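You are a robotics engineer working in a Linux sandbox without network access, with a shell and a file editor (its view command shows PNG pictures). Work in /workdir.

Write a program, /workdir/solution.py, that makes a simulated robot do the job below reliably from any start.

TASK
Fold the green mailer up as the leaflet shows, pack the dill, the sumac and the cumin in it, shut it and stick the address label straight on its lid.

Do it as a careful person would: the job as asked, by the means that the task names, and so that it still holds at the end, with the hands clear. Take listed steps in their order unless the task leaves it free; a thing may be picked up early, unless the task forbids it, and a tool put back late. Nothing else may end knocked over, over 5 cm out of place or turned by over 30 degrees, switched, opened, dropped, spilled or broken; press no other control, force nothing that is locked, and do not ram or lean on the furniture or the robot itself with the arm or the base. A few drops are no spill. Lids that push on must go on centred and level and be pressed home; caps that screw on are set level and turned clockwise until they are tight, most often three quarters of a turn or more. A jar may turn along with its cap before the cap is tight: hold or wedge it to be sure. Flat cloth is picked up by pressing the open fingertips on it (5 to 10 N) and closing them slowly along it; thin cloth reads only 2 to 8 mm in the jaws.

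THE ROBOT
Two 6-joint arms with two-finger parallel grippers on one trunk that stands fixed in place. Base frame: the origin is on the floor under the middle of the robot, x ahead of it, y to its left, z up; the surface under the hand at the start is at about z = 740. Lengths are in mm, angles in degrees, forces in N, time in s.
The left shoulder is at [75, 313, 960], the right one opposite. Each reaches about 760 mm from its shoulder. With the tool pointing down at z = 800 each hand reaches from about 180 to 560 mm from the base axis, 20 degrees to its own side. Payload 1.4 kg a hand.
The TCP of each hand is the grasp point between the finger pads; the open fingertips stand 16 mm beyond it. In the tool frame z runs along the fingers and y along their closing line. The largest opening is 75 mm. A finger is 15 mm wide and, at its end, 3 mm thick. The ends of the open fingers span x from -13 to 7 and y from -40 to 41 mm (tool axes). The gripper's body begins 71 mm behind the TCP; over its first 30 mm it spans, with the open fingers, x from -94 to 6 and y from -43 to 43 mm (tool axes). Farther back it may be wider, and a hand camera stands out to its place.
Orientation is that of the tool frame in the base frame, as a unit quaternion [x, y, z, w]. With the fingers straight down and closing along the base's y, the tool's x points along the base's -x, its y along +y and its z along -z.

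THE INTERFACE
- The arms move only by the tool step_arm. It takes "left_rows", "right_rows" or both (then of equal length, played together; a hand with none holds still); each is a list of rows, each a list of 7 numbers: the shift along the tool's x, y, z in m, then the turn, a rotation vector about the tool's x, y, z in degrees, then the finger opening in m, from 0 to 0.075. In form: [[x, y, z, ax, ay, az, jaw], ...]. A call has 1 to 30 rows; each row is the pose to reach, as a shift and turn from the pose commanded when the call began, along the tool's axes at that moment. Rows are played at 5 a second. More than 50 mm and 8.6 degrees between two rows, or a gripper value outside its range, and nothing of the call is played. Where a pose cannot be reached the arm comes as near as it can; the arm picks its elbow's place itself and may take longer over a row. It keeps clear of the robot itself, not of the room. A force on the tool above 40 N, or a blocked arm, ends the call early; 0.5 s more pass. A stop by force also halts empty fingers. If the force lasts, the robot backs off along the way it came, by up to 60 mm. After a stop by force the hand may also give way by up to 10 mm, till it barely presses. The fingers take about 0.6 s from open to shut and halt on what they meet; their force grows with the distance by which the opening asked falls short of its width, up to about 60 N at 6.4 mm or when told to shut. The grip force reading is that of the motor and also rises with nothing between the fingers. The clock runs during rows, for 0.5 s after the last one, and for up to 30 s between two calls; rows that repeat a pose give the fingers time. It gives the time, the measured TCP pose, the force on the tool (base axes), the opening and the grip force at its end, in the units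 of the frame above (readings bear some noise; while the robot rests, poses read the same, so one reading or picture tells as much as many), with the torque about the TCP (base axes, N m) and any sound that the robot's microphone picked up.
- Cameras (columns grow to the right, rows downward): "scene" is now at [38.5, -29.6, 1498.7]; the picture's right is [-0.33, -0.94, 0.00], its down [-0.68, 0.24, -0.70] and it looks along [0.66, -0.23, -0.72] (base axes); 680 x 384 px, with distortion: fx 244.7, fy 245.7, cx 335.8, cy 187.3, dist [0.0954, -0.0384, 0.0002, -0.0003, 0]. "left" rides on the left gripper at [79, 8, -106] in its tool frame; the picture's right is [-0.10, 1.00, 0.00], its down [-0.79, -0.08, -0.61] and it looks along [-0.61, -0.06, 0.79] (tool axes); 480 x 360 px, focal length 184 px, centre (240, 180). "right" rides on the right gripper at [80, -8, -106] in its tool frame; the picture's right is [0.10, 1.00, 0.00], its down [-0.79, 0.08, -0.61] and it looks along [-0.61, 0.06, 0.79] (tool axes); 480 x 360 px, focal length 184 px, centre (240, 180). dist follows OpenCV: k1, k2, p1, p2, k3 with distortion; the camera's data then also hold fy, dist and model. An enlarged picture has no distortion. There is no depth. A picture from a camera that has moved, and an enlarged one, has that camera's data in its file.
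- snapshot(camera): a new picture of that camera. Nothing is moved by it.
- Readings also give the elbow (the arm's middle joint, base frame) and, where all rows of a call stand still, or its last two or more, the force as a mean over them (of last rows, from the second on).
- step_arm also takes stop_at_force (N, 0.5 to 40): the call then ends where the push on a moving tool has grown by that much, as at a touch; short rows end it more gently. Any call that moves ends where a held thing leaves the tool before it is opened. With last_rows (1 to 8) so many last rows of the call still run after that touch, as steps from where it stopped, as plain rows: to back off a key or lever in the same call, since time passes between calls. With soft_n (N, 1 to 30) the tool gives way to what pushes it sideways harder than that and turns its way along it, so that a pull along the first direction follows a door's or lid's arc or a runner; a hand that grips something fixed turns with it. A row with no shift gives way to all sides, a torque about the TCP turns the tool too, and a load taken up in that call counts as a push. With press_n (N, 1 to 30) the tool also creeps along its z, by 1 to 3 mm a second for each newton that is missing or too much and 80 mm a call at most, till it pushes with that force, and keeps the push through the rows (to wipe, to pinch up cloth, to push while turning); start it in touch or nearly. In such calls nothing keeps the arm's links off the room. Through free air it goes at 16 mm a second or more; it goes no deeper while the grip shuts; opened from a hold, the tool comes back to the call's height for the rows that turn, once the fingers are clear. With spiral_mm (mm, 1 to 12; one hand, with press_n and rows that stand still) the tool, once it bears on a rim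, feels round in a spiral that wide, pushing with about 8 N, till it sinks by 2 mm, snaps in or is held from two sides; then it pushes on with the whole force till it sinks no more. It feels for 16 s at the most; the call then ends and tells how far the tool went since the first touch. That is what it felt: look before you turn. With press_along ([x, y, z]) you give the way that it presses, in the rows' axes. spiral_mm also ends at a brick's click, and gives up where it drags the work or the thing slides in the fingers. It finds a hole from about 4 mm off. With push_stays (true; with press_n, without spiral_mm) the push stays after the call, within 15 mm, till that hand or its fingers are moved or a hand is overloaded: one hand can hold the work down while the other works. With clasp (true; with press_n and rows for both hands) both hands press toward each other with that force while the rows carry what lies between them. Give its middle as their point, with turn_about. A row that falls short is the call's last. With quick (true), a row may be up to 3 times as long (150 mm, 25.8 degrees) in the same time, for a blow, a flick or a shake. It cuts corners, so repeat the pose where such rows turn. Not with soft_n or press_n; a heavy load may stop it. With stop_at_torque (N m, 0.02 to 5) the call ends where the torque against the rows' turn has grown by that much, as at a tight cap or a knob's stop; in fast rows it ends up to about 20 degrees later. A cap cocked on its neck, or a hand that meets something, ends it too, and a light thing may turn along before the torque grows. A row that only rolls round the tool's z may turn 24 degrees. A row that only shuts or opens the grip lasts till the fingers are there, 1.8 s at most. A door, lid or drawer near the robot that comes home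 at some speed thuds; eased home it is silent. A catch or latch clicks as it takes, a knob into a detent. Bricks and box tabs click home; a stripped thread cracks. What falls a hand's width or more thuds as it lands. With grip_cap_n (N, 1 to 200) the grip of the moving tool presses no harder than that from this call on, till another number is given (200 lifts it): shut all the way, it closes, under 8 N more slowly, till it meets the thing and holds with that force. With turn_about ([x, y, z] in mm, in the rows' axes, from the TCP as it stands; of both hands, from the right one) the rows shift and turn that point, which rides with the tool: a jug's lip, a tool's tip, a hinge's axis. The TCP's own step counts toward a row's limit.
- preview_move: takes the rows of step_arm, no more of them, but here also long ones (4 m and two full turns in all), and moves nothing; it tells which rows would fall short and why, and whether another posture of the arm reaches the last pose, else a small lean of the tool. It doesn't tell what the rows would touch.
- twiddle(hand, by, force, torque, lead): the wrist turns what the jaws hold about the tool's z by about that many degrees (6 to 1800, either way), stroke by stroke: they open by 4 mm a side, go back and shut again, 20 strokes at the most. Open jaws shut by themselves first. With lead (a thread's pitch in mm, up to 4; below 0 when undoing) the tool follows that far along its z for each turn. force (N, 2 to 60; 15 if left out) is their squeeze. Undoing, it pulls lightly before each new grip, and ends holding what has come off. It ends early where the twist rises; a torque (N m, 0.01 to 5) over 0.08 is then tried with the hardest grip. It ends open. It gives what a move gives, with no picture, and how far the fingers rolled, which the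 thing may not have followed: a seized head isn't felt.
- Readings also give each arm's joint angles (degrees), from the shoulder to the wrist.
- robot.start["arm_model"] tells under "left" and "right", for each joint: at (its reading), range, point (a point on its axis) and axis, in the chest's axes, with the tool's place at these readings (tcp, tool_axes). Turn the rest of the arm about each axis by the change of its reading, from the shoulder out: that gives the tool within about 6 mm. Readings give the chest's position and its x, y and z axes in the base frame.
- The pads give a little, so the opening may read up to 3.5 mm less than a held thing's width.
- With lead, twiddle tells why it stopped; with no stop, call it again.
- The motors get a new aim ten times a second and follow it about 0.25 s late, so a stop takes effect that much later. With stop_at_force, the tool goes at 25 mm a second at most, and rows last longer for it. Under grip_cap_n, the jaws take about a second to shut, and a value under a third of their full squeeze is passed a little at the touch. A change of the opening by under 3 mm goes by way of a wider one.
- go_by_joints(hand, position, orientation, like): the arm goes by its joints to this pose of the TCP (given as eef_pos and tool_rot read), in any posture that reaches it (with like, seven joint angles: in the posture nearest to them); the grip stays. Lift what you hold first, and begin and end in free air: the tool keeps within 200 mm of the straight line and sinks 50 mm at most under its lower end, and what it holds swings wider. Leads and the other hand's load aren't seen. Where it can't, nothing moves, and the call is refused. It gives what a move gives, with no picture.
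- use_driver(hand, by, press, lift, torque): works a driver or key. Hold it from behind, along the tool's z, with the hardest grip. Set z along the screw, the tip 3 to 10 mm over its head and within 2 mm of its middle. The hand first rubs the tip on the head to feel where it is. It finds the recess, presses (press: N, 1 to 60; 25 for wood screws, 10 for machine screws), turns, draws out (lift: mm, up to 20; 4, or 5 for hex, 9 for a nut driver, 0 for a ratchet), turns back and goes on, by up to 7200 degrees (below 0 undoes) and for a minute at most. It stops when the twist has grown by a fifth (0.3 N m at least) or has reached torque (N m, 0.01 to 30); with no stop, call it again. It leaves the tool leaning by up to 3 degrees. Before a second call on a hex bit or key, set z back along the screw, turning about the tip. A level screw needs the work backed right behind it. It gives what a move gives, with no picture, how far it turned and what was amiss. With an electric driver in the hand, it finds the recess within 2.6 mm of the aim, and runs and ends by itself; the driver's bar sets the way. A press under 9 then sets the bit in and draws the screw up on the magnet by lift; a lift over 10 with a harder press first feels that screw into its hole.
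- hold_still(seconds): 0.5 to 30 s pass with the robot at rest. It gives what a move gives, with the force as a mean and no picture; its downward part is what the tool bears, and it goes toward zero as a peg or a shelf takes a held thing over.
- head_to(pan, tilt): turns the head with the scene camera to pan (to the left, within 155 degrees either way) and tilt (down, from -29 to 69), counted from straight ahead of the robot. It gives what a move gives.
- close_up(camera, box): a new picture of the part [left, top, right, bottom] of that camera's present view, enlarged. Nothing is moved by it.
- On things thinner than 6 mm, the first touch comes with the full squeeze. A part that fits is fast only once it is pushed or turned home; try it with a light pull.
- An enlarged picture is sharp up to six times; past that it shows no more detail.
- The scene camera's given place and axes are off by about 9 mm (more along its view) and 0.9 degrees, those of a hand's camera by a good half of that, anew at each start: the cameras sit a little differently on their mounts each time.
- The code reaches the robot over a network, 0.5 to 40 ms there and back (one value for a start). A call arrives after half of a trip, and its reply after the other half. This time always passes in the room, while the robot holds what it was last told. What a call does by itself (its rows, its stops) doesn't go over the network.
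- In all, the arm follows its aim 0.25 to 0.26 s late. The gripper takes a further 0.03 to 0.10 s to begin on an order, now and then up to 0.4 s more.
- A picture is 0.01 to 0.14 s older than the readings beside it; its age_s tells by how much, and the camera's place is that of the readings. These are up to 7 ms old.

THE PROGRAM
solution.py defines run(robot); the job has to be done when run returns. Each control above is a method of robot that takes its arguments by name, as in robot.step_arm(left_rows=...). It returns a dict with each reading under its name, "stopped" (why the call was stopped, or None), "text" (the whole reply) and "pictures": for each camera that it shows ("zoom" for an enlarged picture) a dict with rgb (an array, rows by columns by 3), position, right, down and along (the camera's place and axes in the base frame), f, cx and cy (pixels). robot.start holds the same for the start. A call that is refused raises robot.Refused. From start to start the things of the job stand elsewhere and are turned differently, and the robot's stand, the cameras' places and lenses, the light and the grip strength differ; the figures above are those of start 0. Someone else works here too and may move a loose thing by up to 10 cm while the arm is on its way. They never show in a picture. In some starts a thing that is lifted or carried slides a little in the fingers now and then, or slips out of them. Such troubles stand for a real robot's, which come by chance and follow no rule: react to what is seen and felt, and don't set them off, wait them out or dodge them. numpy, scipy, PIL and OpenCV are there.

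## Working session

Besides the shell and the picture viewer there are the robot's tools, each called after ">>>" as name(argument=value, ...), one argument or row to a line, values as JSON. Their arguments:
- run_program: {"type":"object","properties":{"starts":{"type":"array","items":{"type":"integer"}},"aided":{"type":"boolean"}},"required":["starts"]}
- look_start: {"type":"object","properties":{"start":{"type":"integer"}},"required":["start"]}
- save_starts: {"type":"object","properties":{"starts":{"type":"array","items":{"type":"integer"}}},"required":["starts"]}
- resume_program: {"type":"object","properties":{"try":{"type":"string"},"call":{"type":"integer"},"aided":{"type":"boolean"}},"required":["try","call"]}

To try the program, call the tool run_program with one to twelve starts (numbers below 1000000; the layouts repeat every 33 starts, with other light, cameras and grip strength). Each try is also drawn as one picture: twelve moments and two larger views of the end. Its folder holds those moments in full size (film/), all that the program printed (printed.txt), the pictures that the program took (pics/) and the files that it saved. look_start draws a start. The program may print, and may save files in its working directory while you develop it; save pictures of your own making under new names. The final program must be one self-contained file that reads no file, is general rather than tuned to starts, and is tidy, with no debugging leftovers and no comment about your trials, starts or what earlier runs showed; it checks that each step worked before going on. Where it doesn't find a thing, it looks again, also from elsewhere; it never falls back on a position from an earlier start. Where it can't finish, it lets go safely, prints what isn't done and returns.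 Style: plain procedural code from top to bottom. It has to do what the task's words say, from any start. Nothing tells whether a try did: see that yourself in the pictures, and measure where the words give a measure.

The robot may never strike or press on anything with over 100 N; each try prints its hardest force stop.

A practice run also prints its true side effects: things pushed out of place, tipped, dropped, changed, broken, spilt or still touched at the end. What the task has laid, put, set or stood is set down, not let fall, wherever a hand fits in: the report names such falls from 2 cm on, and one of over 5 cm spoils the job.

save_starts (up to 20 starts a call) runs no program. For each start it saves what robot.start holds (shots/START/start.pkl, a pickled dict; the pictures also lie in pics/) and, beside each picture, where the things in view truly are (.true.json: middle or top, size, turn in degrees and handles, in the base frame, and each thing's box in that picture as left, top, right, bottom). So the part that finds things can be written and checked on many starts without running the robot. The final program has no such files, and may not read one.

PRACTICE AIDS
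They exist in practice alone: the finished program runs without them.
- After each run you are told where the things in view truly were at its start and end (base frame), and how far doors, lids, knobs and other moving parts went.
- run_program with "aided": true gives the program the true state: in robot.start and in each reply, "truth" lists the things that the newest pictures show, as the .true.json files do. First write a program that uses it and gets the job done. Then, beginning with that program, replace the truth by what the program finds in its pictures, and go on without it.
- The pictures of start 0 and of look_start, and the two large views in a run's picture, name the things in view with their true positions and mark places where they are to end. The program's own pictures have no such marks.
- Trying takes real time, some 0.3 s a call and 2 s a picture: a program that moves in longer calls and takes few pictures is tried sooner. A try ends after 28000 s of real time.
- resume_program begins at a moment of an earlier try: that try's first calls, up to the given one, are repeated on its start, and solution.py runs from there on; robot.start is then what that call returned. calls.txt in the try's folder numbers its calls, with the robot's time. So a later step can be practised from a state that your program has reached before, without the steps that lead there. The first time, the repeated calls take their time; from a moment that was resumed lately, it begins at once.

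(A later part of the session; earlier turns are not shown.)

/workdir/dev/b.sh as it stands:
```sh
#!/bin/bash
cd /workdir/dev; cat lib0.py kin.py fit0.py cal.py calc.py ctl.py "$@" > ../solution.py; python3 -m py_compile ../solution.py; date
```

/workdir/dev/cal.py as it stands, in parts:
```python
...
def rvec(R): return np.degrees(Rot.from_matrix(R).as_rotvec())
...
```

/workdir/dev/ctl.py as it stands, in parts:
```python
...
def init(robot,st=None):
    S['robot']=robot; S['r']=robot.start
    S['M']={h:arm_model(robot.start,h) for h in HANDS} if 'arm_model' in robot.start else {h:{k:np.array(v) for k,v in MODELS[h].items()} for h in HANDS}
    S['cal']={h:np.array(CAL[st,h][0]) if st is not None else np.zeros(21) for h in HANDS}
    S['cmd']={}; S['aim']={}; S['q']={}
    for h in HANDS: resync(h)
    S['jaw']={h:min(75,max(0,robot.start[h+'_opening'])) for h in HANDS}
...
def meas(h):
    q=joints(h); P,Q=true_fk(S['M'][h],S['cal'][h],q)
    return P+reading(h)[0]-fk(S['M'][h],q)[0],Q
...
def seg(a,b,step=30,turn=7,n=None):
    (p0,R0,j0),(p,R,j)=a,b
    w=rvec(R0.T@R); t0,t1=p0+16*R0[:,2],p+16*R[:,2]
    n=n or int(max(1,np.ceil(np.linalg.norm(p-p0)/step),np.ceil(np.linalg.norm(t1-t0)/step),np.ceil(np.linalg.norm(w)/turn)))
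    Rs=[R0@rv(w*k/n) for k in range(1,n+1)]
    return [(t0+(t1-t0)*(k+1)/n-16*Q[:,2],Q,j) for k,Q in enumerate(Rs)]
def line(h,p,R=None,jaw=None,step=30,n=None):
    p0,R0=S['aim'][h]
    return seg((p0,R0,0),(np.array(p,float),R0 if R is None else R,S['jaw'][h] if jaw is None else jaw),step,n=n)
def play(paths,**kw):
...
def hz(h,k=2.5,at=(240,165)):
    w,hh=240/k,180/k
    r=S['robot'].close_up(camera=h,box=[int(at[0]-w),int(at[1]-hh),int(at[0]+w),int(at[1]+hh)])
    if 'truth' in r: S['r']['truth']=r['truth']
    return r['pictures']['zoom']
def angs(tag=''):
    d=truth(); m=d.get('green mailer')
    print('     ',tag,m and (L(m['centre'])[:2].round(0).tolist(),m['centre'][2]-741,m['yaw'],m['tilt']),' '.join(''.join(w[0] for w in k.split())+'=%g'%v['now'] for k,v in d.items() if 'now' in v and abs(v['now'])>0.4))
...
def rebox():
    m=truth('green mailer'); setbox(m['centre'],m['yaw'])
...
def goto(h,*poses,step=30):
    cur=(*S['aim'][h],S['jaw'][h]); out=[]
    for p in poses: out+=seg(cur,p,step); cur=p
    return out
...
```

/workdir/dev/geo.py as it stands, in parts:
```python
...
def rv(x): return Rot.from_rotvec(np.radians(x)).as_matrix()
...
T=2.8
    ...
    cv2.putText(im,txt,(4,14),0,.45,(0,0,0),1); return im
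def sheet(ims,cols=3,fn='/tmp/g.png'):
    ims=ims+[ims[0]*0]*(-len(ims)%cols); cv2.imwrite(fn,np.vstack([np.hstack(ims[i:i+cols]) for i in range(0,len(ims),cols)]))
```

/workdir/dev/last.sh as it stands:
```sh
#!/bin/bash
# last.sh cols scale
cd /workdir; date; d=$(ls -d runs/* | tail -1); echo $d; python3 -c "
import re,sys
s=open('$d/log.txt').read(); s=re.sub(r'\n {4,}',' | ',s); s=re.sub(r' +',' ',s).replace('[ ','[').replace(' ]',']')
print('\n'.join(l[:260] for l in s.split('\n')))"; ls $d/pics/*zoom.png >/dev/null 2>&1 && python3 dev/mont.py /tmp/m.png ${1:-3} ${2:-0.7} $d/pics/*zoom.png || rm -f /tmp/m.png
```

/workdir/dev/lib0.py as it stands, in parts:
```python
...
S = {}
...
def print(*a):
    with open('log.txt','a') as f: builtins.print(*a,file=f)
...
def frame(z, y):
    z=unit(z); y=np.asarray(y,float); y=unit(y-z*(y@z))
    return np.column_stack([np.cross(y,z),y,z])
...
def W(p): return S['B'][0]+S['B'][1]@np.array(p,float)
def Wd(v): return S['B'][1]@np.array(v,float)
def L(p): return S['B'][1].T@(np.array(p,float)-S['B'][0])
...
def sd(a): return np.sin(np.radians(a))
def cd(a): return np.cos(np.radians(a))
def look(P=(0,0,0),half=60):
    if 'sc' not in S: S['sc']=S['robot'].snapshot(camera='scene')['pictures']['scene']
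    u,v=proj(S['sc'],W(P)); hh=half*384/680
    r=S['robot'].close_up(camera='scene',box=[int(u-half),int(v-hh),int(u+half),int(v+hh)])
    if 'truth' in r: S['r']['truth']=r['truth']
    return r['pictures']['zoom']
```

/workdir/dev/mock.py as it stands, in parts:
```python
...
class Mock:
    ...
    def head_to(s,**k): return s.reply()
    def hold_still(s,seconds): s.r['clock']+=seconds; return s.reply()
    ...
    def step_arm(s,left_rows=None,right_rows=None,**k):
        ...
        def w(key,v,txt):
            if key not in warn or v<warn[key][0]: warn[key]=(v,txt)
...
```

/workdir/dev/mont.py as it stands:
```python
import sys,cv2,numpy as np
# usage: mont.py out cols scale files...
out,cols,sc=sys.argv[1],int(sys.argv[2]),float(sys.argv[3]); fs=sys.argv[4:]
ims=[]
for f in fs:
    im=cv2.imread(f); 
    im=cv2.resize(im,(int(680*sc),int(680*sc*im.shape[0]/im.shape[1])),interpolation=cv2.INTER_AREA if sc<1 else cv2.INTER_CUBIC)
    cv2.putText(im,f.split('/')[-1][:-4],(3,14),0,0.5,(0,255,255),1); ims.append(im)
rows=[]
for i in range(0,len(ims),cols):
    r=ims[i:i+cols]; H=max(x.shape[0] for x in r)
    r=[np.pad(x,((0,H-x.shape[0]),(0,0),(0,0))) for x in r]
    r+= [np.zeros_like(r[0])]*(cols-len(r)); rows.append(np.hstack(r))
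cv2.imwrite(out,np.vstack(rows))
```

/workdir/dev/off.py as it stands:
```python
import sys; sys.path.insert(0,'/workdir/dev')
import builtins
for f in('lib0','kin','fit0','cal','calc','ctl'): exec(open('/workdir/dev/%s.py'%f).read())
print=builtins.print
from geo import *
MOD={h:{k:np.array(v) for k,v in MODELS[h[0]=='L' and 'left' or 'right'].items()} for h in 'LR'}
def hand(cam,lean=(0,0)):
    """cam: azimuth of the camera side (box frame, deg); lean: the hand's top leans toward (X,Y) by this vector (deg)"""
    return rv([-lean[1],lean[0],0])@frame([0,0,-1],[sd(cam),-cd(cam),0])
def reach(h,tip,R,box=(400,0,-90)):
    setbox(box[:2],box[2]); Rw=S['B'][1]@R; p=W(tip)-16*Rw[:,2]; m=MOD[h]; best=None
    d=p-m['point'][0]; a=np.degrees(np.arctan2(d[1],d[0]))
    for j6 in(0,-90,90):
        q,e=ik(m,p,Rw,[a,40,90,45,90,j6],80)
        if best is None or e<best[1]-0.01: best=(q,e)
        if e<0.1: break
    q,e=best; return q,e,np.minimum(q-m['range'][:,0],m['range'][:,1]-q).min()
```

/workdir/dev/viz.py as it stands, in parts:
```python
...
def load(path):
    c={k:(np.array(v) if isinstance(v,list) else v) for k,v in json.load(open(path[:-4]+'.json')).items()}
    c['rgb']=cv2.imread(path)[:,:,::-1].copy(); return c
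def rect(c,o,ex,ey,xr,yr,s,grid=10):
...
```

```bash
cd /workdir/dev; cat e9.py; echo ------; cat e10.py; echo -----; cat e3.py; ls ../start0/pics ../runs/025_start27
```

```text
def run(robot):
    init(robot,27); rebox()
    S['r']=robot.head_to(pan=0, tilt=62)
    F=[0,-1,0]; K=[0,1,0]; X=85; h='right'; l='left'; RL=hb(180,-15,-30)
    def RP(d,z,phi,j,jc=None):
        p,R,_=fp([X,-46.5+d,z],lean(hb(0,10,0),[-1,0,0],phi),j,K,5); return p,R,jc or j
    def LP(y,z): return fp([-80,y,z],RL,30,F,5)
    play({l:goto(l,LP(-104,110),LP(-104,12)),h:goto(h,RP(19,100,-3,75),RP(19,14,-3,75))}); rf(h,K,5); rf(l,F,5)
    b=fine(l,LP(-104,5)); rf(l,F,5)
    play({h:goto(h,RP(19,0,-3,75),RP(19,-1,-3,71),RP(19,-11,-3,71),step=4)}); rf(h,K,5)
    play({h:[RP(17,-11,-2,68,45)]*3},grip_cap_n=10); rf(h,K,5)
    play({h:goto(h,RP(15,-11,5.5,66,45),step=2)}); rf(h,K,5); angs()
    play({l:goto(l,sh(LP(-86,6),b),step=5)}); rf(l,F,5); angs(); hz(l,2)
    play({h:goto(h,RP(15,-3,6,70),step=5)},grip_cap_n=200); rf(h,K,5); angs()
    RR=hb(0,25,20)
    play({h:goto(h,RP(15,25,6,70),(tcp([0,-20,25],RR),RR,0),(tcp([-25,-20,12],RR),RR,0),step=15)}); rebox(); angs()
    gob(h,[-25,-20,-8],step=5); repb(h); angs()
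    path=[(-90,5),(-84,7),(-77,13),(-68,22),(-58,32),(-48,38),(-36,38),(-24,35)]
    for k in range(2,8):
        def LP(y,z): return sh(fp([-60,y,z],RL,30 if y<-70 else 45,F,5),b)
        if k==5:
            play({l:goto(l,LP(-77,13))})
            play({h:goto(h,(tcp([-25,-20,10],RR),RR,0),(tcp([-5,5,10],RR),RR,0),(tcp([-5,5,-9],RR),RR,0),step=8)}); repb(h)
        play({l:goto(l,*[LP(*p) for p in path[max(0,k-4):k+1]],step=10)}); rf(l,F,5,'push'); angs()
        if k in(5,7): look()
        play({l:goto(l,*[LP(*p) for p in path[max(0,k-4):k][::-1]],step=20)}); rf(l,F,5,'rel'); angs()
    for k in range(3):
        S['r']=robot.hold_still(seconds=2); angs()
    look()
------
def run(robot):
    init(robot,27); rebox()
    S['r']=robot.head_to(pan=0, tilt=62)
    h='left'; o='right'; K=[-1,0,0]; Y=-68
    def PP(d,z,phi,j,jc=None):
        p,R,_=fp([89.5-d,Y,z],hb(-90,-phi,0),j,K,0); return p,R,jc or j
    RR=hb(-90,35,0)
    play({o:via(o,[([290,Y,150],RR,0)]),h:goto(h,PP(16,100,-3,64),PP(16,14,-3,64))}); rf(h,K)
    b=fine(h,PP(16,8,-3,64)); rf(h,K)
    for cap in(9,12,7):
        play({h:goto(h,PP(16,8,-3,64),PP(16,-1,-3,64),PP(16,-10,-3,61),step=4)}); rf(h,K)
        play({h:[PP(16,-10,-2,57,35)]*3},grip_cap_n=cap); rf(h,K)
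        for th in(10,20,30,40,50):
            d=13; a,c=d+41.5*cd(th),41.5*sd(th)-2.8
            play({h:goto(h,PP(d,-10,np.degrees(np.arctan2(c,a)),np.hypot(a,c),35),step=3)}); rf(h,K); angs()
            if (ang('right front ear') or 0)<th*.5: break
        hz(h,1.5)
        p,R=S['aim'][h]
        play({h:[(p,R,66),(p,R,66),(p+[0,0,14],R,66),(p+[0,0,30],R,66)]},grip_cap_n=200); rf(h,K); angs(); rebox()
        if (ang('right front ear') or 0)>6: break
    else: return
    RL=hb(-90,-35,0)
    play({h:via(h,[([50,Y,25],RL,0,15),([50,Y,-7],RL,0,6)]),o:via(o,[([200,Y-5,40],RR,0),([140,Y-5,40],RR,0),([140,Y-5,6],RR,0,8)])}); repb(h); repb(o); angs()
    def tip(a,r=30): return [89.5+r*cd(a)+3*sd(a),Y-5,max(4,1.4+r*sd(a)-3*cd(a))]
    play({o:via(o,[([122,Y-5,5],RR,0,5)])}); repb(o); angs()
    for a in(45,70,90,110,130):
        play({o:via(o,[(tip(b),RR,0,20) for b in range(max(a-60,15),a+1,5)][::2])}); gob(o,tip(a)); repb(o,'push%d'%a); angs()
        if a in(90,130): look()
        play({o:via(o,[(tip(b),RR,0,20) for b in range(a-15,max(a-76,10),-15)])}); repb(o,'  rel'); angs()
    for k in range(3):
        S['r']=robot.hold_still(seconds=2); angs()
-----
def run(robot):
    init(robot)
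    m=truth('green mailer'); setbox(m['centre'],m['yaw'])
    S['r']=robot.head_to(pan=0, tilt=62)
    M={h:arm_model(robot.start,h) for h in('left','right')}
    rng=np.random.default_rng(1)
    park={'left':np.array([280,450,950.]),'right':np.array([280,-420,970.])}
    play({h:line(h,park[h],DOWN,step=45) for h in park})
    data=[]
    c=look([0,60,0],125); data.append(('scene',c,None))
    for h in('left','right'):
        sg=1 if h=='left' else -1
        n=0
        while n<20:
            q0=np.array(S['r'][h+'_joint angles'])[JI]
            z=unit([sg*rng.uniform(-0.3,0.9),rng.uniform(-0.4,0.7),-1]); a=rng.uniform(-100,100)
            R=bf(z,[-cd(a),-sd(a),0])
            tip=np.array([rng.uniform(-110,110)-sg*30,rng.uniform(-60,130),rng.uniform(60,130)])
            p=tcp(tip,R); q,e=ik(M[h],p,R,q0)
            if e>0.5 or (q<M[h]['range'][:,0]+5).any() or (q>M[h]['range'][:,1]-5).any() or q[2]<25: continue
            cam=p+R@[80,0,-106]; al=R@[-0.61,0,0.79]
            if al[2]>-0.55 or cam[2]<850: continue
            hit=L(cam+al*(740-cam[2])/al[2])
            if abs(hit[0])>130 or abs(hit[1]-40)>120: continue
            a=line(h,p,R,step=40)
            qq=q0; bad=False
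            for pp,RR,_ in a:
                qq,e=ik(M[h],pp,RR,qq)
                if e>1 or qq[2]<20: bad=True
            if bad: continue
            play({h:a+[a[-1]]*4}); n+=1
            r=robot.snapshot(camera=h)
            data.append((h,r['pictures'][h],{k:v for k,v in S['r'].items() if k.startswith(h)}))
        go(h,park[h],DOWN,step=45)
    pickle.dump((data,M,S['B']),open('cal.pkl','wb'))
../runs/025_start27:
calls.txt
film
film.png
log.txt
pics
printed.txt
solution.py
track.pkl

../start0/pics:
000_left.json
000_left.png
000_right.json
000_right.png
000_scene.json
000_scene.png
```

View /workdir/start0/pics/000_scene.png

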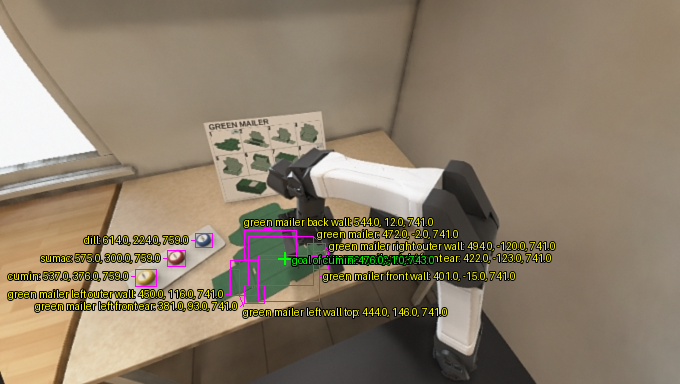

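```bash
cd /workdir; python3 - <<'E'
import json,pickle,numpy as np
t=json.load(open('shots/27/pics/000_scene.true.json'))
print(type(t), (list(t.keys()) if isinstance(t,dict) else len(t)))
th=t['things'] if isinstance(t,dict) else t
for x in th: print({k:v for k,v in x.items() if k!='box'})
E
ls dev; cat dev/a4.py dev/viz.py
```

```text
<class 'dict'> ['time_s', 'things']
{'name': 'green mailer', 'centre': [412.0, 40.0, 741.0], 'size': [186.0, 93.0, 3.0], 'yaw': -95.0, 'tilt': 0, 'foot_top_z': [740.0, 743.0]}
{'name': 'dill', 'centre': [583.0, 469.0, 759.0], 'size': [42.0, 42.0, 22.0], 'yaw': 109.0, 'tilt': 0, 'foot_top_z': [748.0, 770.0]}
{'name': 'green mailer inside', 'top': [416.0, 40.0, 743.0], 'size': [142.0, 66.0], 'yaw': -95.0}
{'name': 'sumac', 'centre': [503.0, 441.0, 759.0], 'size': [42.0, 42.0, 22.0], 'yaw': 109.0, 'tilt': 0, 'foot_top_z': [748.0, 770.0]}
{'name': 'cumin', 'centre': [422.0, 414.0, 759.0], 'size': [42.0, 42.0, 22.0], 'yaw': 109.0, 'tilt': 0, 'foot_top_z': [748.0, 770.0]}
{'name': 'address label', 'centre': [474.0, -328.0, 815.0], 'size': [50.0, 70.0, 0.0], 'yaw': -94.0, 'tilt': 0, 'foot_top_z': [815.0, 816.0]}
{'name': 'label feeder', 'centre': [521.0, -331.0, 777.0], 'size': [120.0, 118.0, 75.0], 'yaw': -94.0, 'tilt': 0, 'foot_top_z': [740.0, 815.0]}
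{'name': 'green mailer right inner wall', 'centre': [397.0, -138.0, 741.0], 'handles': [[395.0, -156.0, 741.0]], 'moves': 'turns', 'axis': [-1.0, 0.09, 0.0], 'pivot': [399.0, -112.0, 741.0], 'now': 0.0, 'shut_open': [90.0, 0.0]}
{'name': 'green mailer right wall top', 'centre': [399.0, -109.0, 741.0], 'moves': 'turns', 'axis': [-1.0, 0.09, 0.0], 'pivot': [400.0, -105.0, 741.0], 'now': -0.0, 'shut_open': [90.0, 0.0]}
{'name': 'white parcel board', 'centre': [503.0, 441.0, 744.0], 'size': [120.0, 260.0, 8.0], 'yaw': 109.0, 'tilt': 0, 'foot_top_z': [740.0, 748.0]}
{'name': 'green mailer right outer wall', 'centre': [402.0, -79.0, 741.0], 'moves': 'turns', 'axis': [-1.0, 0.09, 0.0], 'pivot': [404.0, -53.0, 741.0], 'now': -0.0, 'shut_open': [90.0, 0.0]}
{'name': 'green mailer right front ear', 'centre': [332.0, -63.0, 741.0], 'handles': [[334.0, -78.0, 741.0]], 'moves': 'turns', 'axis': [-1.0, 0.09, 0.0], 'pivot': [331.0, -43.0, 741.0], 'now': -0.0, 'shut_open': [90.0, 0.0]}
{'name': 'green mailer right back ear', 'centre': [474.0, -75.0, 741.0], 'handles': [[469.0, -90.0, 741.0]], 'moves': 'turns', 'axis': [-1.0, 0.09, 0.0], 'pivot': [478.0, -56.0, 741.0], 'now': 0.0, 'shut_open': [90.0, 0.0]}
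a1.py
a2.py
a3.py
a4.py
b.sh
cal.py
calc.py
ctl.py
e1.py
e10.py
e11.py
e2.py
e3.py
e4.py
e5.py
e6.py
e7.py
e8.py
e9.py
fit0.py
geo.py
kin.py
last.sh
lib0.py
mock.py
mont.py
off.py
t1.py
viz.py
from viz import *
for f in('kin','fit0','cal'): exec(open(f+'.py').read())
np.set_printoptions(precision=2)
C={}
for st in(19,27):
  data,M,B=pickle.load(open(f'../runs/009_start{st}/cal.pkl','rb'))
  for h in('left','right'):
    shots=[(c,np.array(r[h+'_joint angles'])[JI]) for k,c,r in data if k==h]
    calibrate(M[h],shots,B,wt=0,verbose=True); C[st,h]=calibrate(M[h],shots,B,verbose=True)
open('calc.py','w').write('CAL='+repr({k:[a.round(4).tolist() for a in v] for k,v in C.items()})+'\n')
import sys,json,cv2,numpy as np
sys.path.insert(0,'/workdir/dev')
from lib0 import *
from builtins import print
def load(path):
    c={k:(np.array(v) if isinstance(v,list) else v) for k,v in json.load(open(path[:-4]+'.json')).items()}
    c['rgb']=cv2.imread(path)[:,:,::-1].copy(); return c
def rect(c,o,ex,ey,xr,yr,s,grid=10):
    xs=np.arange(xr[0],xr[1],1/s); ys=np.arange(yr[1],yr[0],-1/s)
    X,Y=np.meshgrid(xs,ys); P=np.array(o)+X[...,None]*np.array(ex)+Y[...,None]*np.array(ey)
    uv=proj(c,P).astype(np.float32)-0.5
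    im=cv2.remap(c['rgb'][:,:,::-1],uv[...,0],uv[...,1],cv2.INTER_CUBIC)
    if grid:
        ov=im.copy()
        for x in range(int(np.ceil(xr[0]/grid))*grid,xr[1],grid):
            u=int(round((x-xr[0])*s)); cv2.line(ov,(u,0),(u,im.shape[0]),(255,255,255) if x%(5*grid) else (0,255,255),1)
        for y in range(int(np.ceil(yr[0]/grid))*grid,yr[1],grid):
            v=int(round((yr[1]-y)*s)); cv2.line(ov,(0,v),(im.shape[1],v),(255,255,255) if y%(5*grid) else (0,255,255),1)
        im=cv2.addWeighted(ov,0.25,im,0.75,0)
        for x in range(int(np.ceil(xr[0]/grid/5))*grid*5,xr[1],grid*5): cv2.putText(im,str(x),(int((x-xr[0])*s),12),0,0.45,(0,0,255),1)
        for y in range(int(np.ceil(yr[0]/grid/5))*grid*5,yr[1],grid*5): cv2.putText(im,str(y),(0,int((yr[1]-y)*s)),0,0.45,(0,0,255),1)
    return im
```

```bash
cd /workdir; cat > /tmp/lay.py <<'E'
import sys; sys.path.insert(0,'/workdir/dev')
from viz import *
import glob
ims=[]; LAY={}
for s in range(33):
    d={}
    for f in glob.glob(f'shots/{s}/pics/*.true.json'):
        for x in json.load(open(f))['things']: d[x['name']]=x
    LAY[s]=d
    c=load(f'shots/{s}/pics/000_scene.png')
    im=rect(c,[0,0,740],[0,-1,0],[1,0,0],(-600,600),(120,900),0.26,grid=0)
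    im=np.clip(im*(120/np.median(im)),0,255).astype(np.uint8)
    cv2.putText(im,str(s),(2,14),0,.5,(0,255,255),1)
    ims.append(im)
    g=lambda n:(d[n]['centre'][:2],d[n]['yaw']) if n in d else None
    print(s,g('green mailer'),'board',g('white parcel board'),'feed',g('label feeder'),[ (k,v['centre'][:2],v['yaw']) for k,v in d.items() if 'leaf' in k])
ims+= [ims[0]*0]*2
cv2.imwrite('/tmp/g.png',np.vstack([np.hstack(ims[i:i+5]) for i in range(0,35,5)]))
E
python3 /tmp/lay.py | sed 's/\.0//g'
```

```text
0 ([472, -2], -79) board None feed None []
1 ([415, 1], -64) board ([457, 398], 12) feed ([510, -330], -126) []
2 ([452, 48], -96) board ([461, 469], -18) feed ([505, -260], -95) []
3 ([336, 95], -74) board None feed None []
4 ([406, -50], -122) board None feed None []
5 ([457, -36], -120) board None feed ([606, -345], -113) []
6 ([372, 68], -97) board None feed None []
7 ([402, -9], -94) board ([431, 349], 138) feed ([499, -289], -124) []
8 ([390, 27], -102) board ([456, 395], 19) feed None []
9 ([484, -56], -73) board None feed None []
10 ([415, 108], -115) board None feed None []
11 ([463, -112], -114) board None feed None []
12 ([463, 112], -87) board ([530, 408], -126) feed ([507, -206], -82) []
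13 ([477, -70], -75) board None feed None []
14 ([464, -53], -83) board ([516, 314], 66) feed None []
15 ([482, 13], -87) board None feed None []
16 ([419, -71], -68) board None feed None []
17 ([392, -9], -99) board None feed None []
18 ([470, -54], -122) board ([456, 330], 15) feed ([497, -389], -54) []
19 ([365, -44], -89) board None feed None []
20 ([469, 16], -126) board None feed None []
21 ([365, -27], -81) board None feed None []
22 ([349, -31], -88) board None feed None []
23 ([456, -11], -63) board ([535, 377], -90) feed ([529, -360], -112) []
24 ([351, -79], -71) board None feed None []
25 ([454, 94], -85) board None feed None []
26 ([467, 72], -79) board None feed ([577, -245], -118) []
27 ([412, 40], -95) board ([503, 441], 109) feed ([521, -331], -94) []
28 ([459, 6], -76) board ([461, 363], -163) feed ([478, -381], -103) []
29 ([489, -116], -79) board None feed None []
30 ([367, 7], -97) board ([481, 364], -10) feed ([383, -316], -59) []
31 ([471, 36], -81) board None feed None []
32 ([445, 21], -105) board ([479, 385], 117) feed ([586, -315], -124) []
```

View /tmp/g.png

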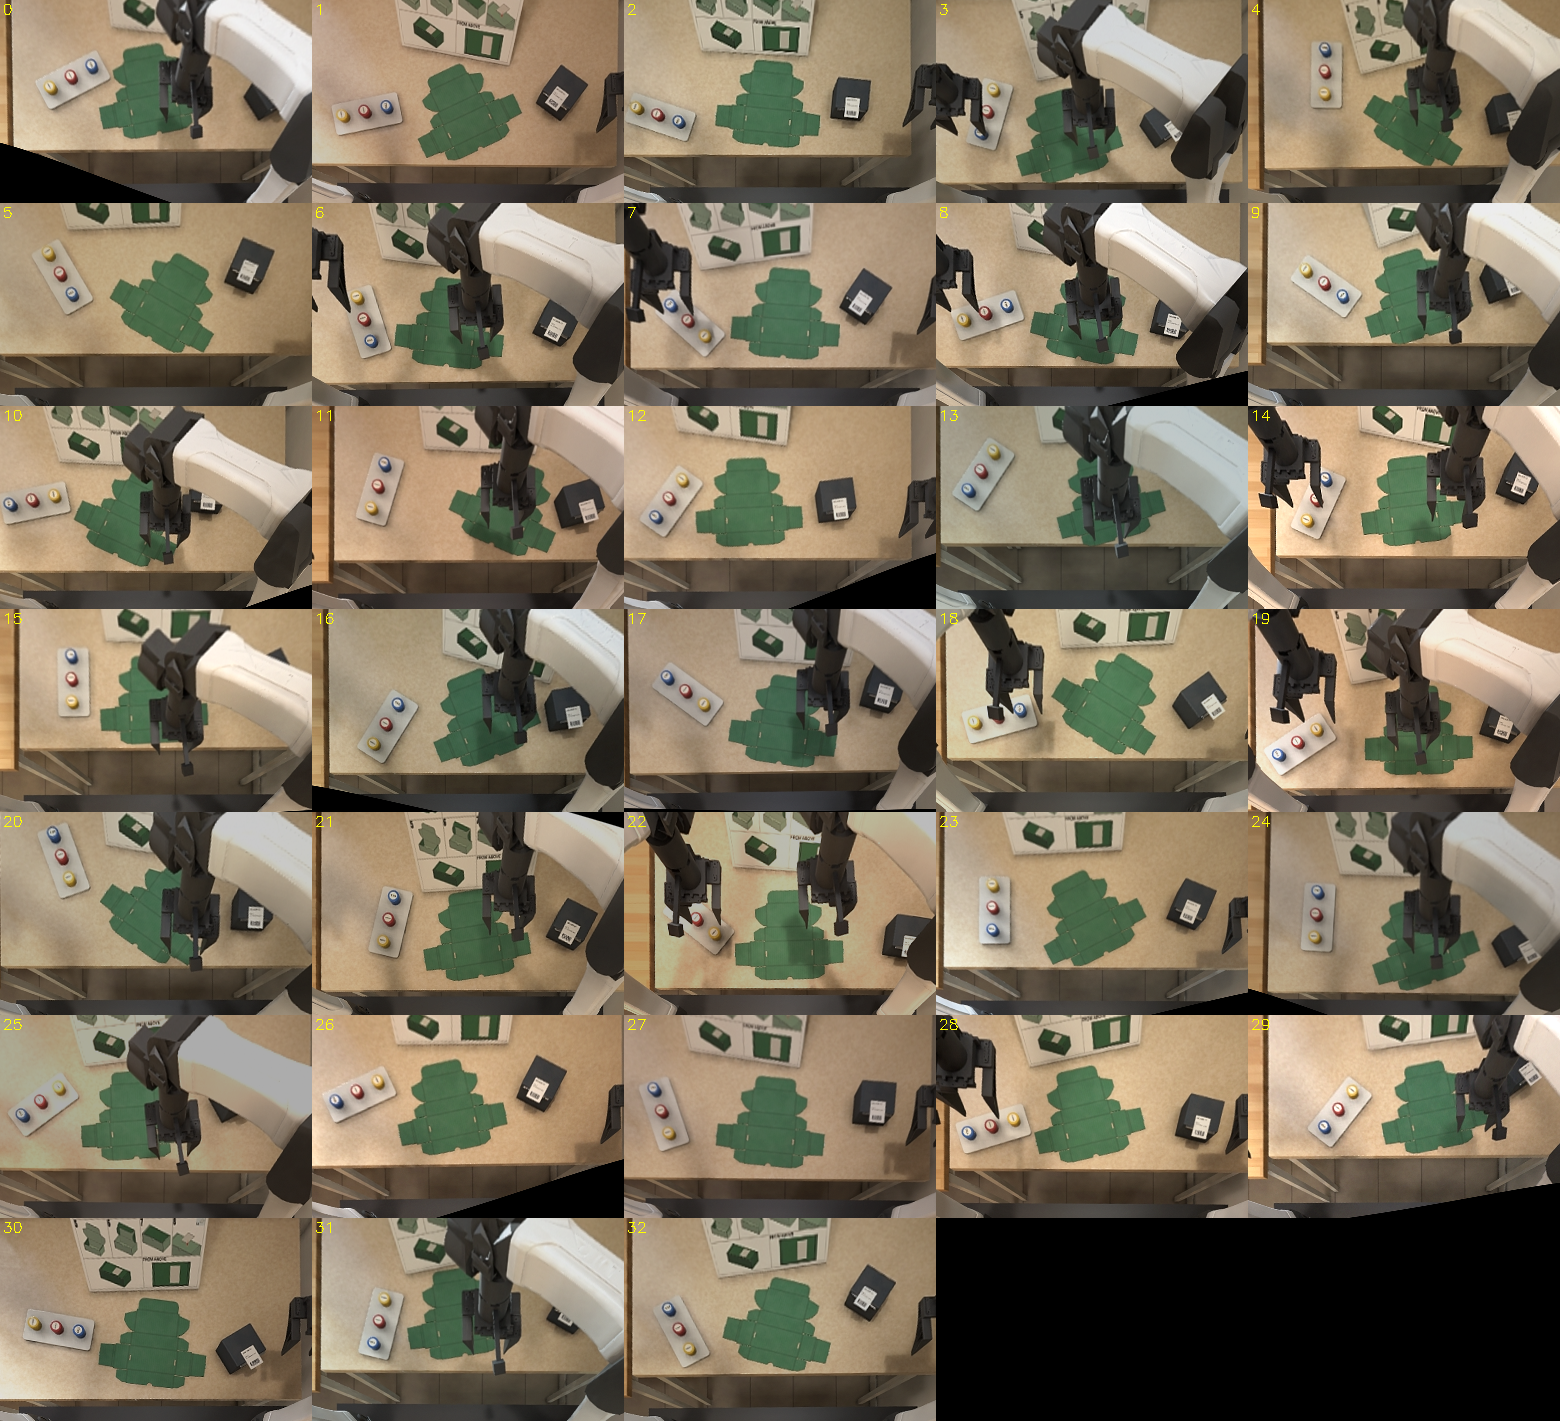

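```bash
cd /workdir/dev; cat > ctl2.py <<'E'
HINGE={'fw':('base',(0,-46.5),(-1,0,0)),'bw':('base',(0,46.5),(1,0,0)),'lid':('bw',(0,99),(1,0,0)),'tuck':('lid',(0,188),(1,0,0))}
for s_,n_ in((1,'r'),(-1,'l')):
    for k_,par_,x_ in(('fe','fw',89.5),('be','bw',89.5),('ow','base',93),('wt',n_+'ow',145.7),('iw',n_+'wt',152.8),('wg','lid',81.7)):
        HINGE[n_+k_]=(par_,(s_*x_,0),(0,-s_,0))
def panel(A,k):
    if k=='base': return np.zeros(3),np.eye(3)
    par,(x,y),ax=HINGE[k]; p,R=panel(A,par); Q=rv(np.array(ax)*A.get(k,0)); o=np.array([x,y,1.4])
    return p+R@(o-Q@o),R@Q
def onp(A,k,P):
    p,R=panel(A,k); return p+R@np.array(P,float)
def hq(cam,lx=0,ly=0): return rv([-ly,lx,0])@frame([0,0,-1],[sd(cam),-cd(cam),0])
def at(P,Q,j,off=(0,0)):
    """box-frame point P and hand axes Q -> world pose, tool point (off,16) at P"""
    R=S['B'][1]@Q; return (W(P)-R@[off[0],off[1],16],R,j)
def trim(h,pose,n=3,tol=0.7,atol=0.5):
    for _ in range(n):
        p,R=meas(h); e=pose[0]+16*pose[1][:,2]-p-16*R[:,2]; w=rvec(pose[1]@R.T)
        if np.abs(e).max()<tol and np.abs(w[:2]).max()<atol: break
        a,Q=S['aim'][h]; Q2=rv(w)@Q; play({h:line(h,a+16*Q[:,2]+e-16*Q2[:,2],Q2)})
    a,Q=S['aim'][h]; return a+16*Q[:,2]-pose[0]-16*pose[1][:,2],Q@pose[1].T
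def biased(pose,b):
    R=b[1]@pose[1]; return (pose[0]+16*pose[1][:,2]+b[0]-16*R[:,2],R,pose[2])
def rq(h,tag='',x=0):
    p,R=meas(h); r=S['r']; j=r[h+'_opening']; pc,Rc=S['aim'][h]
    print(tag,h[0],'t%.0f'%r['clock'],'tip',L(p+R@[x,0,16]),'cmd',L(pc+Rc@[x,0,16]),'dz %.1f'%(R[2,1]*j),'F',(S['B'][1].T@np.array(r[h+'_wrist_force'])).round(0),'op',j,'g%.0f'%r[h+'_grip_force'])
E
sed -i 's/ctl.py "\$@"/ctl.py ctl2.py "$@"/' b.sh; sed -i "s/'calc','ctl')/'calc','ctl','ctl2')/" off.py
cat > e12.py <<'E'
def run(robot):
    init(robot,19); rebox()
    S['r']=robot.head_to(pan=0, tilt=62)
    r,l='right','left'
    C=np.array([104.,146,0]); Q0=hq(190,-2,0)
    def WG(A,j,z=0):
        return at(onp(A,'rwg',C+[0,0,z]),panel(A,'lid')[1]@Q0,j,(5,0))
    QL=hq(180,-25,0)
    play({l:goto(l,at([-150,-88,150],QL,0),at([-50,-88,60],QL,0),at([-50,-88,15],QL,0,(5,0))),r:goto(r,WG({},74,120),WG({},74,14))})
    b=trim(r,WG({},74,8)); rq(r,'hover',5); hz(r,1.6)
    play({r:goto(r,biased(WG({},74,-6),b),step=4),l:goto(l,at([-50,-88,-7],QL,0,(5,0)),step=6)}); rq(r,'down',5); rq(l,'pin',5)
    p,R=S['aim'][r]; play({r:[(p,R,40)]*6},grip_cap_n=35); rq(r,'shut',5); angs(); hz(r,1.6)
    def A1(t): e=min(t,20); return dict(fw=0,bw=e*.5,lid=e*.25,rwg=e*.25)
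    def up(t):
        p,R,j=WG(A1(t),40); o=W([0,-46.5,1.4]); G=rv(Wd([t,0,0])); return (o+G@(p-o),G@R,j)
    for ts in((2,4,7,10),(14,18,22,26,30),(35,40,45)):
        play({r:[up(t) for t in ts]}); rq(r,'up%d'%ts[-1],5); angs()
    look([0,40,60],75); hz(r,1.6)
    play({r:[up(t) for t in(40,35,30,25)]}); angs()
    play({l:goto(l,at([-50,-110,45],QL,0,(5,0)),step=20)}); angs()
    def dn(t):
        p,R,j=WG({},40); o=W([0,-46.5,1.4]); G=rv(Wd([t,0,0])); return (o+G@(p-o),G@R,j)
    play({r:[dn(t) for t in(20,15,10,6,3)]}); angs(); rq(r,'dn',5); rebox()
    QL=hq(180,-25,-15)
    play({l:goto(l,at([-50,5,50],QL,0,(5,0)),at([-50,5,15],QL,0,(5,0)))+seg(at([-50,5,15],QL,0,(5,0)),at([-50,5,-9],QL,0,(5,0)),6)}); rq(l,'pin',5); angs()
    def A2(t): e=min(t,20); return dict(bw=t,lid=e*.5,rwg=e*.5)
    for ts in((6,10,14,18,22),(27,32,37,42),(47,52)):
        play({r:[WG(A2(t),40) for t in ts]}); rq(r,'bw%d'%ts[-1],5); angs()
    look([0,40,60],75)
    play({r:[WG(dict(bw=t),40) for t in(54,47,40,33)]}); angs()
    play({r:[WG(dict(bw=33),74)]*3+goto(r,WG(dict(bw=33),74,40))},grip_cap_n=200); angs()
    look([0,40,60],75)
E
./b.sh e12.py; python3 mock.py 19
```

```text
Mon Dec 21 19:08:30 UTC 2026
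call 7 arms -19 wrist camc row 2
call 8 arms -9 wrist camc row 0Traceback (most recent call last):
  File "/workdir/dev/mock.py", line 53, in <module>
    m=Mock(int(sys.argv[1])); runpy.run_path('/workdir/solution.py')['run'](m); print('calls',m.n,'clock',round(m.r['clock']))
                              ~~~~~~~~~~~~~~~~~~~~~~~~~~~~~~~~~~~~~~~~~~~~~^^^
  File "/workdir/solution.py", line 391, in run
    play({r:[dn(t) for t in(20,15,10,6,3)]}); angs(); rq(r,'dn',5); rebox()
    ~~~~^^^^^^^^^^^^^^^^^^^^^^^^^^^^^^^^^^^^
  File "/workdir/solution.py", line 266, in play
    r=S['r']=S['robot'].step_arm(**a,**kw)
             ~~~~~~~~~~~~~~~~~~~^^^^^^^^^^
  File "/workdir/dev/mock.py", line 37, in step_arm
    qk=3 if k.get("quick") else 1; assert np.linalg.norm(p-s.c[h][0])<=50*qk and np.linalg.norm(rvec(R.T@s.c[h][1]))<=8.6*qk,('row too long',s.n,i)
                                          ^^^^^^^^^^^^^^^^^^^^^^^^^^^^^^^^^^^^^^^^^^^^^^^^^^^^^^^^^^^^^^^^^^^^^^^^^^^^^^^^^^
AssertionError: ('row too long', 10, 0)
```

```bash
cd /workdir/dev; cat >> ctl2.py <<'E'
play0=play
def play(paths,**kw):
    n=max(len(v) for v in paths.values())
    paths={h:v+[v[-1]]*(n-len(v)) for h,v in paths.items()}
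    out={h:[] for h in paths}; cur={h:(*S['aim'][h],0) for h in paths}
    for i in range(n):
        k=max(len(seg(cur[h],v[i],45,7.8)) for h,v in paths.items())
        for h,v in paths.items(): out[h]+=seg(cur[h],v[i],n=k); cur[h]=v[i]
    return play0(out,**kw)
E
sed -i 's/QL=hq(180,-25,0)/QL=hq(180,-35,0)/; s/\[-50,-88/[-62,-88/g; s/\[-50,-110/[-62,-110/; s/hq(180,-25,-15)/hq(180,-33,-10)/' e12.py; ./b.sh e12.py; python3 mock.py 19
```

```text
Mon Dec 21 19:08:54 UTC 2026
call 13 hands (5.0, 'Lbody', 'Rcam') row 3
call 13 arms -1 bodyc camc row 3
call 14 arms -9 bodyc camc row 1
call 14 hands (2.5, 'Lbody', 'Rcam') row 1
call 15 arms -7 bodyc camc row 0
call 15 hands (3.7, 'Lbody', 'Rcam') row 0
calls 16 clock 26
```

```bash
cd /workdir/dev; sed -i 's/hq(180,-33,-10)/hq(180,-40,0)/; s/\[-50,5,/[-62,8,/g' e12.py; ./b.sh e12.py; python3 mock.py 19
```

```text
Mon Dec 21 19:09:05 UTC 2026
calls 16 clock 26
```

>>> run_program(
  starts=[19],
  aided=true,
)

```text
start 19: the program ran to its end; ended at 30 s after 25 calls; force stops 1, the hardest at 40 N; side effects: parcel is still touched; picture: runs/026_start19/film.png
truly, at the start (base frame, mm): green mailer middle [365.0, -44.0, 741.0], turned -89.0 degrees; dill middle [336.0, 478.0, 759.0], turned -147.0 degrees; green mailer inside top [369.0, -44.0, 743.0], turned -89.0 degrees; sumac middle [382.0, 406.0, 759.0], turned -147.0 degrees; cumin middle [429.0, 335.0, 759.0], turned -147.0 degrees; address label middle [399.0, -329.0, 815.0], turned -109.0 degrees; green mailer front wall middle [293.0, -44.0, 741.0], turned to 0.0 degrees (shut 90.0, open 0.0); green mailer left front ear middle [293.0, 65.0, 741.0], turned to -0.0 degrees (shut 90.0, open 0.0); green mailer left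 outer wall middle [364.0, 76.0, 741.0], turned to -0.0 degrees (shut 90.0, open 0.0); green mailer right front ear middle [295.0, -154.0, 741.0], turned to -0.0 degrees (shut 90.0, open 0.0); green mailer left wall top middle [364.0, 106.0, 741.0], turned to -0.0 degrees (shut 90.0, open 0.0); green mailer back wall middle [439.0, -43.0, 741.0], turned to -0.0 degrees (shut 90.0, open 0.0); green mailer left inner wall middle [364.0, 135.0, 741.0], turned to -0.0 degrees (shut 90.0, open 0.0); green mailer left back ear middle [436.0, 67.0, 741.0], turned to 0.0 degrees (shut 90.0, open 0.0); green mailer right outer wall middle [367.0, -164.0, 741.0], turned to -0.0 degrees (shut 90.0, open 0.0); green mailer right wall top middle [367.0, -194.0, 741.0], turned to -0.0 degrees (shut 90.0, open 0.0)
truly, at the end (base frame, mm): green mailer middle [363.0, -53.0, 741.0], turned -88.0 degrees; dill middle [336.0, 478.0, 759.0], turned -147.0 degrees; green mailer inside top [367.0, -52.0, 743.0], turned -88.0 degrees; sumac middle [382.0, 406.0, 759.0], turned -147.0 degrees; cumin middle [429.0, 335.0, 759.0], turned -147.0 degrees; address label middle [399.0, -329.0, 815.0], turned -109.0 degrees; green mailer left outer wall middle [358.0, 67.0, 742.0], turned to 0.0 degrees (shut 90.0, open 0.0); green mailer left back ear middle [430.0, 60.0, 742.0], turned to 0.1 degrees (shut 90.0, open 0.0); green mailer left wall top middle [357.0, 97.0, 742.0], turned to -0.0 degrees (shut 90.0, open 0.0); green mailer left front ear middle [287.0, 54.0, 742.0], turned to 0.3 degrees (shut 90.0, open 0.0); green mailer back wall middle [436.0, -50.0, 741.0], turned to 0.0 degrees (shut 90.0, open 0.0); green mailer right back ear middle [438.0, -159.0, 742.0], turned to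 0.2 degrees (shut 90.0, open 0.0); green mailer left inner wall middle [356.0, 126.0, 742.0], turned to -0.0 degrees (shut 90.0, open 0.0); green mailer right lid wing middle [511.0, -148.0, 742.0], turned to 0.5 degrees (shut 90.0, open 0.0); green mailer front wall middle [290.0, -55.0, 742.0], turned to 0.2 degrees (shut 90.0, open 0.0); green mailer left lid wing middle [503.0, 54.0, 742.0], turned to 0.2 degrees (shut 90.0, open 0.0)
truly, parts that move: green mailer front wall turns from 90 (shut) to 0 (open) degrees: 0 at the start, 0 to 6.3 on the way, 0.2 at the end; green mailer left front ear turns from 90 (shut) to 0 (open) degrees: -0 at the start, -0 to 0.3 on the way, 0.3 at the end; green mailer left outer wall turns from 90 (shut) to 0 (open) degrees: -0 at the start, -0 to 0.2 on the way, 0 at the end; green mailer right front ear turns from 90 (shut) to 0 (open) degrees: -0 at the start, -0 to -0 on the way, -0 at the end; green mailer left wall top turns from 90 (shut) to 0 (open) degrees: -0 at the start, -0 to -0 on the way, -0 at the end; green mailer back wall turns from 90 (shut) to 0 (open) degrees: -0 at the start, -0.3 to 4.6 on the way, 0 at the end; green mailer left inner wall turns from 90 (shut) to 0 (open) degrees: -0 at the start, -0 to -0 on the way, -0 at the end; green mailer left back ear turns from 90 (shut) to 0 (open) degrees: 0 at the start, 0 to 0.1 on the way, 0.1 at the end
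```

```bash
cd /workdir/dev; ./last.sh 3 0.7
```

```text
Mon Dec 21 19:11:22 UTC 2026
runs/026_start19
hover r t8 tip [103.6 146.3 7.6] cmd [105.1 148.5 5.4] dz -0.4 F [1. -5. 2.] op 75.2 g0
TEXT stopped in row 4 (left hand): the force on the tool passed its limit at 40 N (the readings are from after the stop); the commanded pose is now the measured one
down r t9 tip [103.7 146.1 0.4] cmd [103.7 146.1 0.4] dz -0.7 F [-0. -2. 0.] op 75.2 g0
pin l t9 tip [-58.4 -89.8 3.3] cmd [-58.4 -89.8 3.3] dz -0.0 F [-1. -1. 5.] op 0.0 g0
TEXT stopped in row 6 (right hand): the held thing left the tool; the commanded pose is now the measured one
shut r t12 tip [109. 154.2 0.7] cmd [109. 154.2 0.7] dz 0.5 F [1. 0. 0.] op 39.4 g2 | ([-2.0, -3.0], 1.0, -87.0, 0) 
up10 r t13 tip [111.6 144.2 42.8] cmd [104. 140.8 44.9] dz 11.3 F [1. 5. -2.] op 39.4 g1 | ([-1.0, -6.0], 8.0, -88.0, 7) rlw=6.4 fw=6.3 l=3.2 bw=4.6
up30 r t14 tip [104.3 101.1 108.2] cmd [104. 107.1 115.3] dz 26.0 F [-1. 3. -1.] op 39.3 g0 | ([-1.0, -6.0], 1.0, -87.0, 0) 
up45 r t16 tip [102.9 70.4 146.7] cmd [104. 72.4 151.1] dz 32.9 F [-2. 3. -2.] op 39.3 g0 | ([-1.0, -6.0], 1.0, -87.0, 0) | ([-1.0, -6.0], 1.0, -87.0, 0) l=0.5 | ([-1.0, -6.0], 1.0, -87.0, 0) l=0.5 | ([-1.0, -6.0], 1.0, -87.0, 0) l=0.5
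dn r t20 tip [103. 151.1 11.3] cmd [104. 145.8 10.1] dz 2.7 F [2. -5. 2.] op 39.3 g0
pin l t23 tip [-56.2 7. 0.4] cmd [-62. 8. -9.] dz -0.0 F [-5. -3. 16.] op 0.0 g0 | ([8.0, 3.0], 1.0, -88.0, 0) rlw=0.5
bw22 r t25 tip [104.2 122.8 40.6] cmd [103.9 133.7 48.1] dz 18.7 F [-0. 2. -2.] op 39.3 g0 | ([9.0, 3.0], 0.0, -88.0, 0) rlw=0.5
bw42 r t26 tip [104.2 104.7 65.] cmd [103.9 112.5 75.1] dz 29.1 F [-0. 3. -2.] op 39.3 g0 | ([9.0, 3.0], 0.0, -88.0, 0) rlw=0.5
bw52 r t27 tip [103.4 91.7 75.4] cmd [103.9 98.7 85.4] dz 33.1 F [0. 0. 2.] op 39.3 g0 | ([9.0, 3.0], 0.0, -88.0, 0) rlw=0.5 | ([9.0, 4.0], 0.0, -88.0, 0) rlw=0.5 | ([10.0, 3.0], 0.0, -88.0, 0) rlw=0.5
```

View /tmp/m.png

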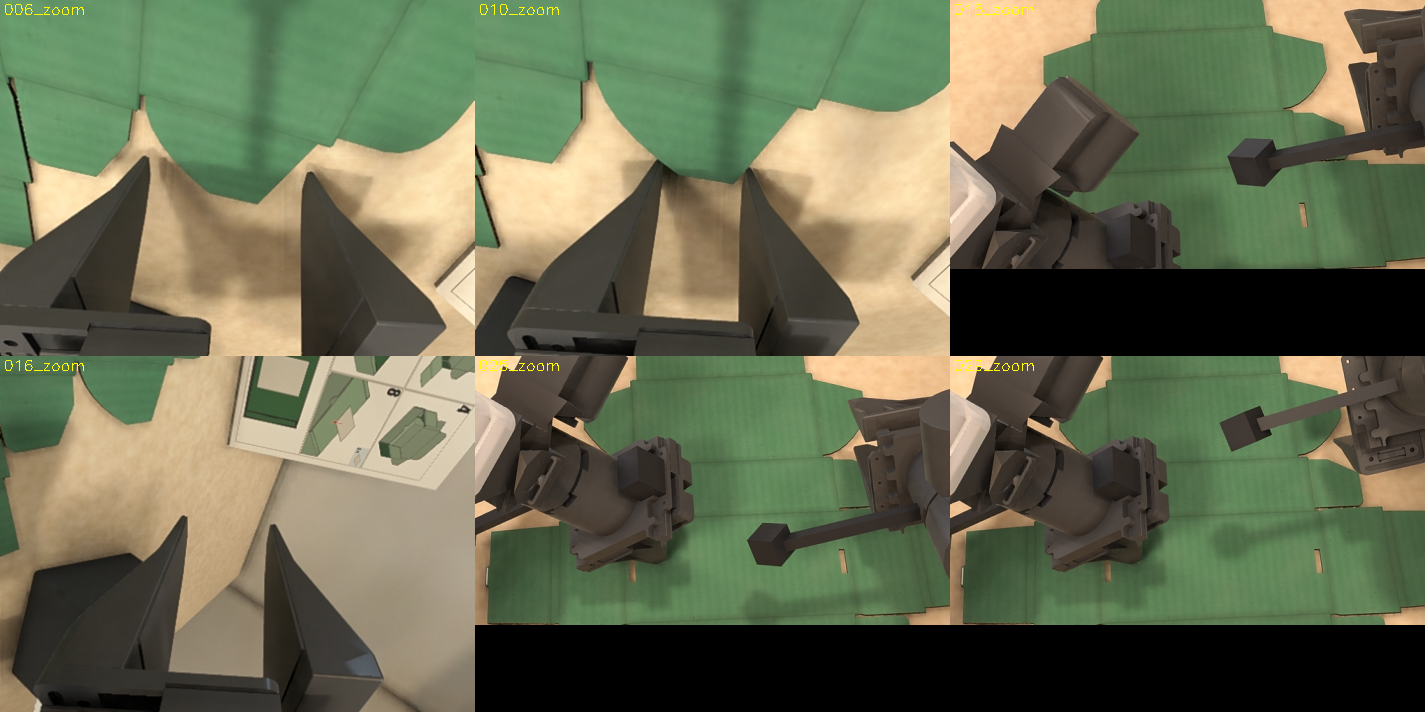

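```bash
cd /workdir/dev; cat >> ctl2.py <<'E'
def pin(h,n=18,rows=6):
    """press straight down with n newtons and leave the push on"""
    R=S['cmd'][h][1]; j=S['jaw'][h]
    r=S['r']=S['robot'].step_arm(**{h+'_rows':[[0,0,0,0,0,0,j/1000]]*rows},press_n=n,press_along=(R.T@[0,0,-1]).tolist(),push_stays=True)
    for l in r['text'].split('\n'):
        if not l.startswith(('clock','left_','right_','chest','head','left joints','right joints','stops so far')): print('TEXT',l)
    return r
def wait(t): S['r']=S['robot'].hold_still(seconds=t)
E
cat > e13.py <<'E'
def run(robot):
    init(robot,19); rebox()
    S['r']=robot.head_to(pan=0, tilt=62)
    r,l='right','left'
    C=np.array([100.,143.5,0]); Q0=hq(187,-2,0)
    def WG(A,j,z=0):
        return at(onp(A,'rwg',C+[0,0,z]),panel(A,'lid')[1]@Q0,j,(5,0))
    QL=hq(180,-35,0)
    play({l:goto(l,at([-150,-88,150],QL,0),at([-62,-88,40],QL,0)),r:goto(r,WG({},75,120),WG({},75,14))})
    for cap in(4,8,16):
        play({r:goto(r,WG({},75,12))},grip_cap_n=200)
        b=trim(r,WG({},75,6)); rq(r,'hover',5)
        play({r:goto(r,biased(WG({},75,-1.5),b),step=4)}); rq(r,'down',5)
        p,R=S['aim'][r]; play({r:[(p,R,20)]*2},grip_cap_n=cap); rq(r,'shut%d'%cap,5); angs()
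        for k in range(4):
            wait(1); rq(r,' ',5); angs()
        hz(r,2.2)
        play({r:[(p,R,75)]*2},grip_cap_n=200); rebox()
    play({l:goto(l,at([-62,-88,6],QL,0,(5,0)))}); rq(l,'over',5)
    pin(l,15); rq(l,'pin',5); wait(1); rq(l,'pin',5); angs()
    play({r:goto(r,WG({},75,12))}); rq(l,'pin',5)
    play({l:goto(l,at([-62,-88,30],QL,0,(5,0)))}); rq(l,'off',5)
E
./b.sh e13.py; python3 mock.py 19
```

```text
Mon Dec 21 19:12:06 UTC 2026
calls 20 clock 34
```

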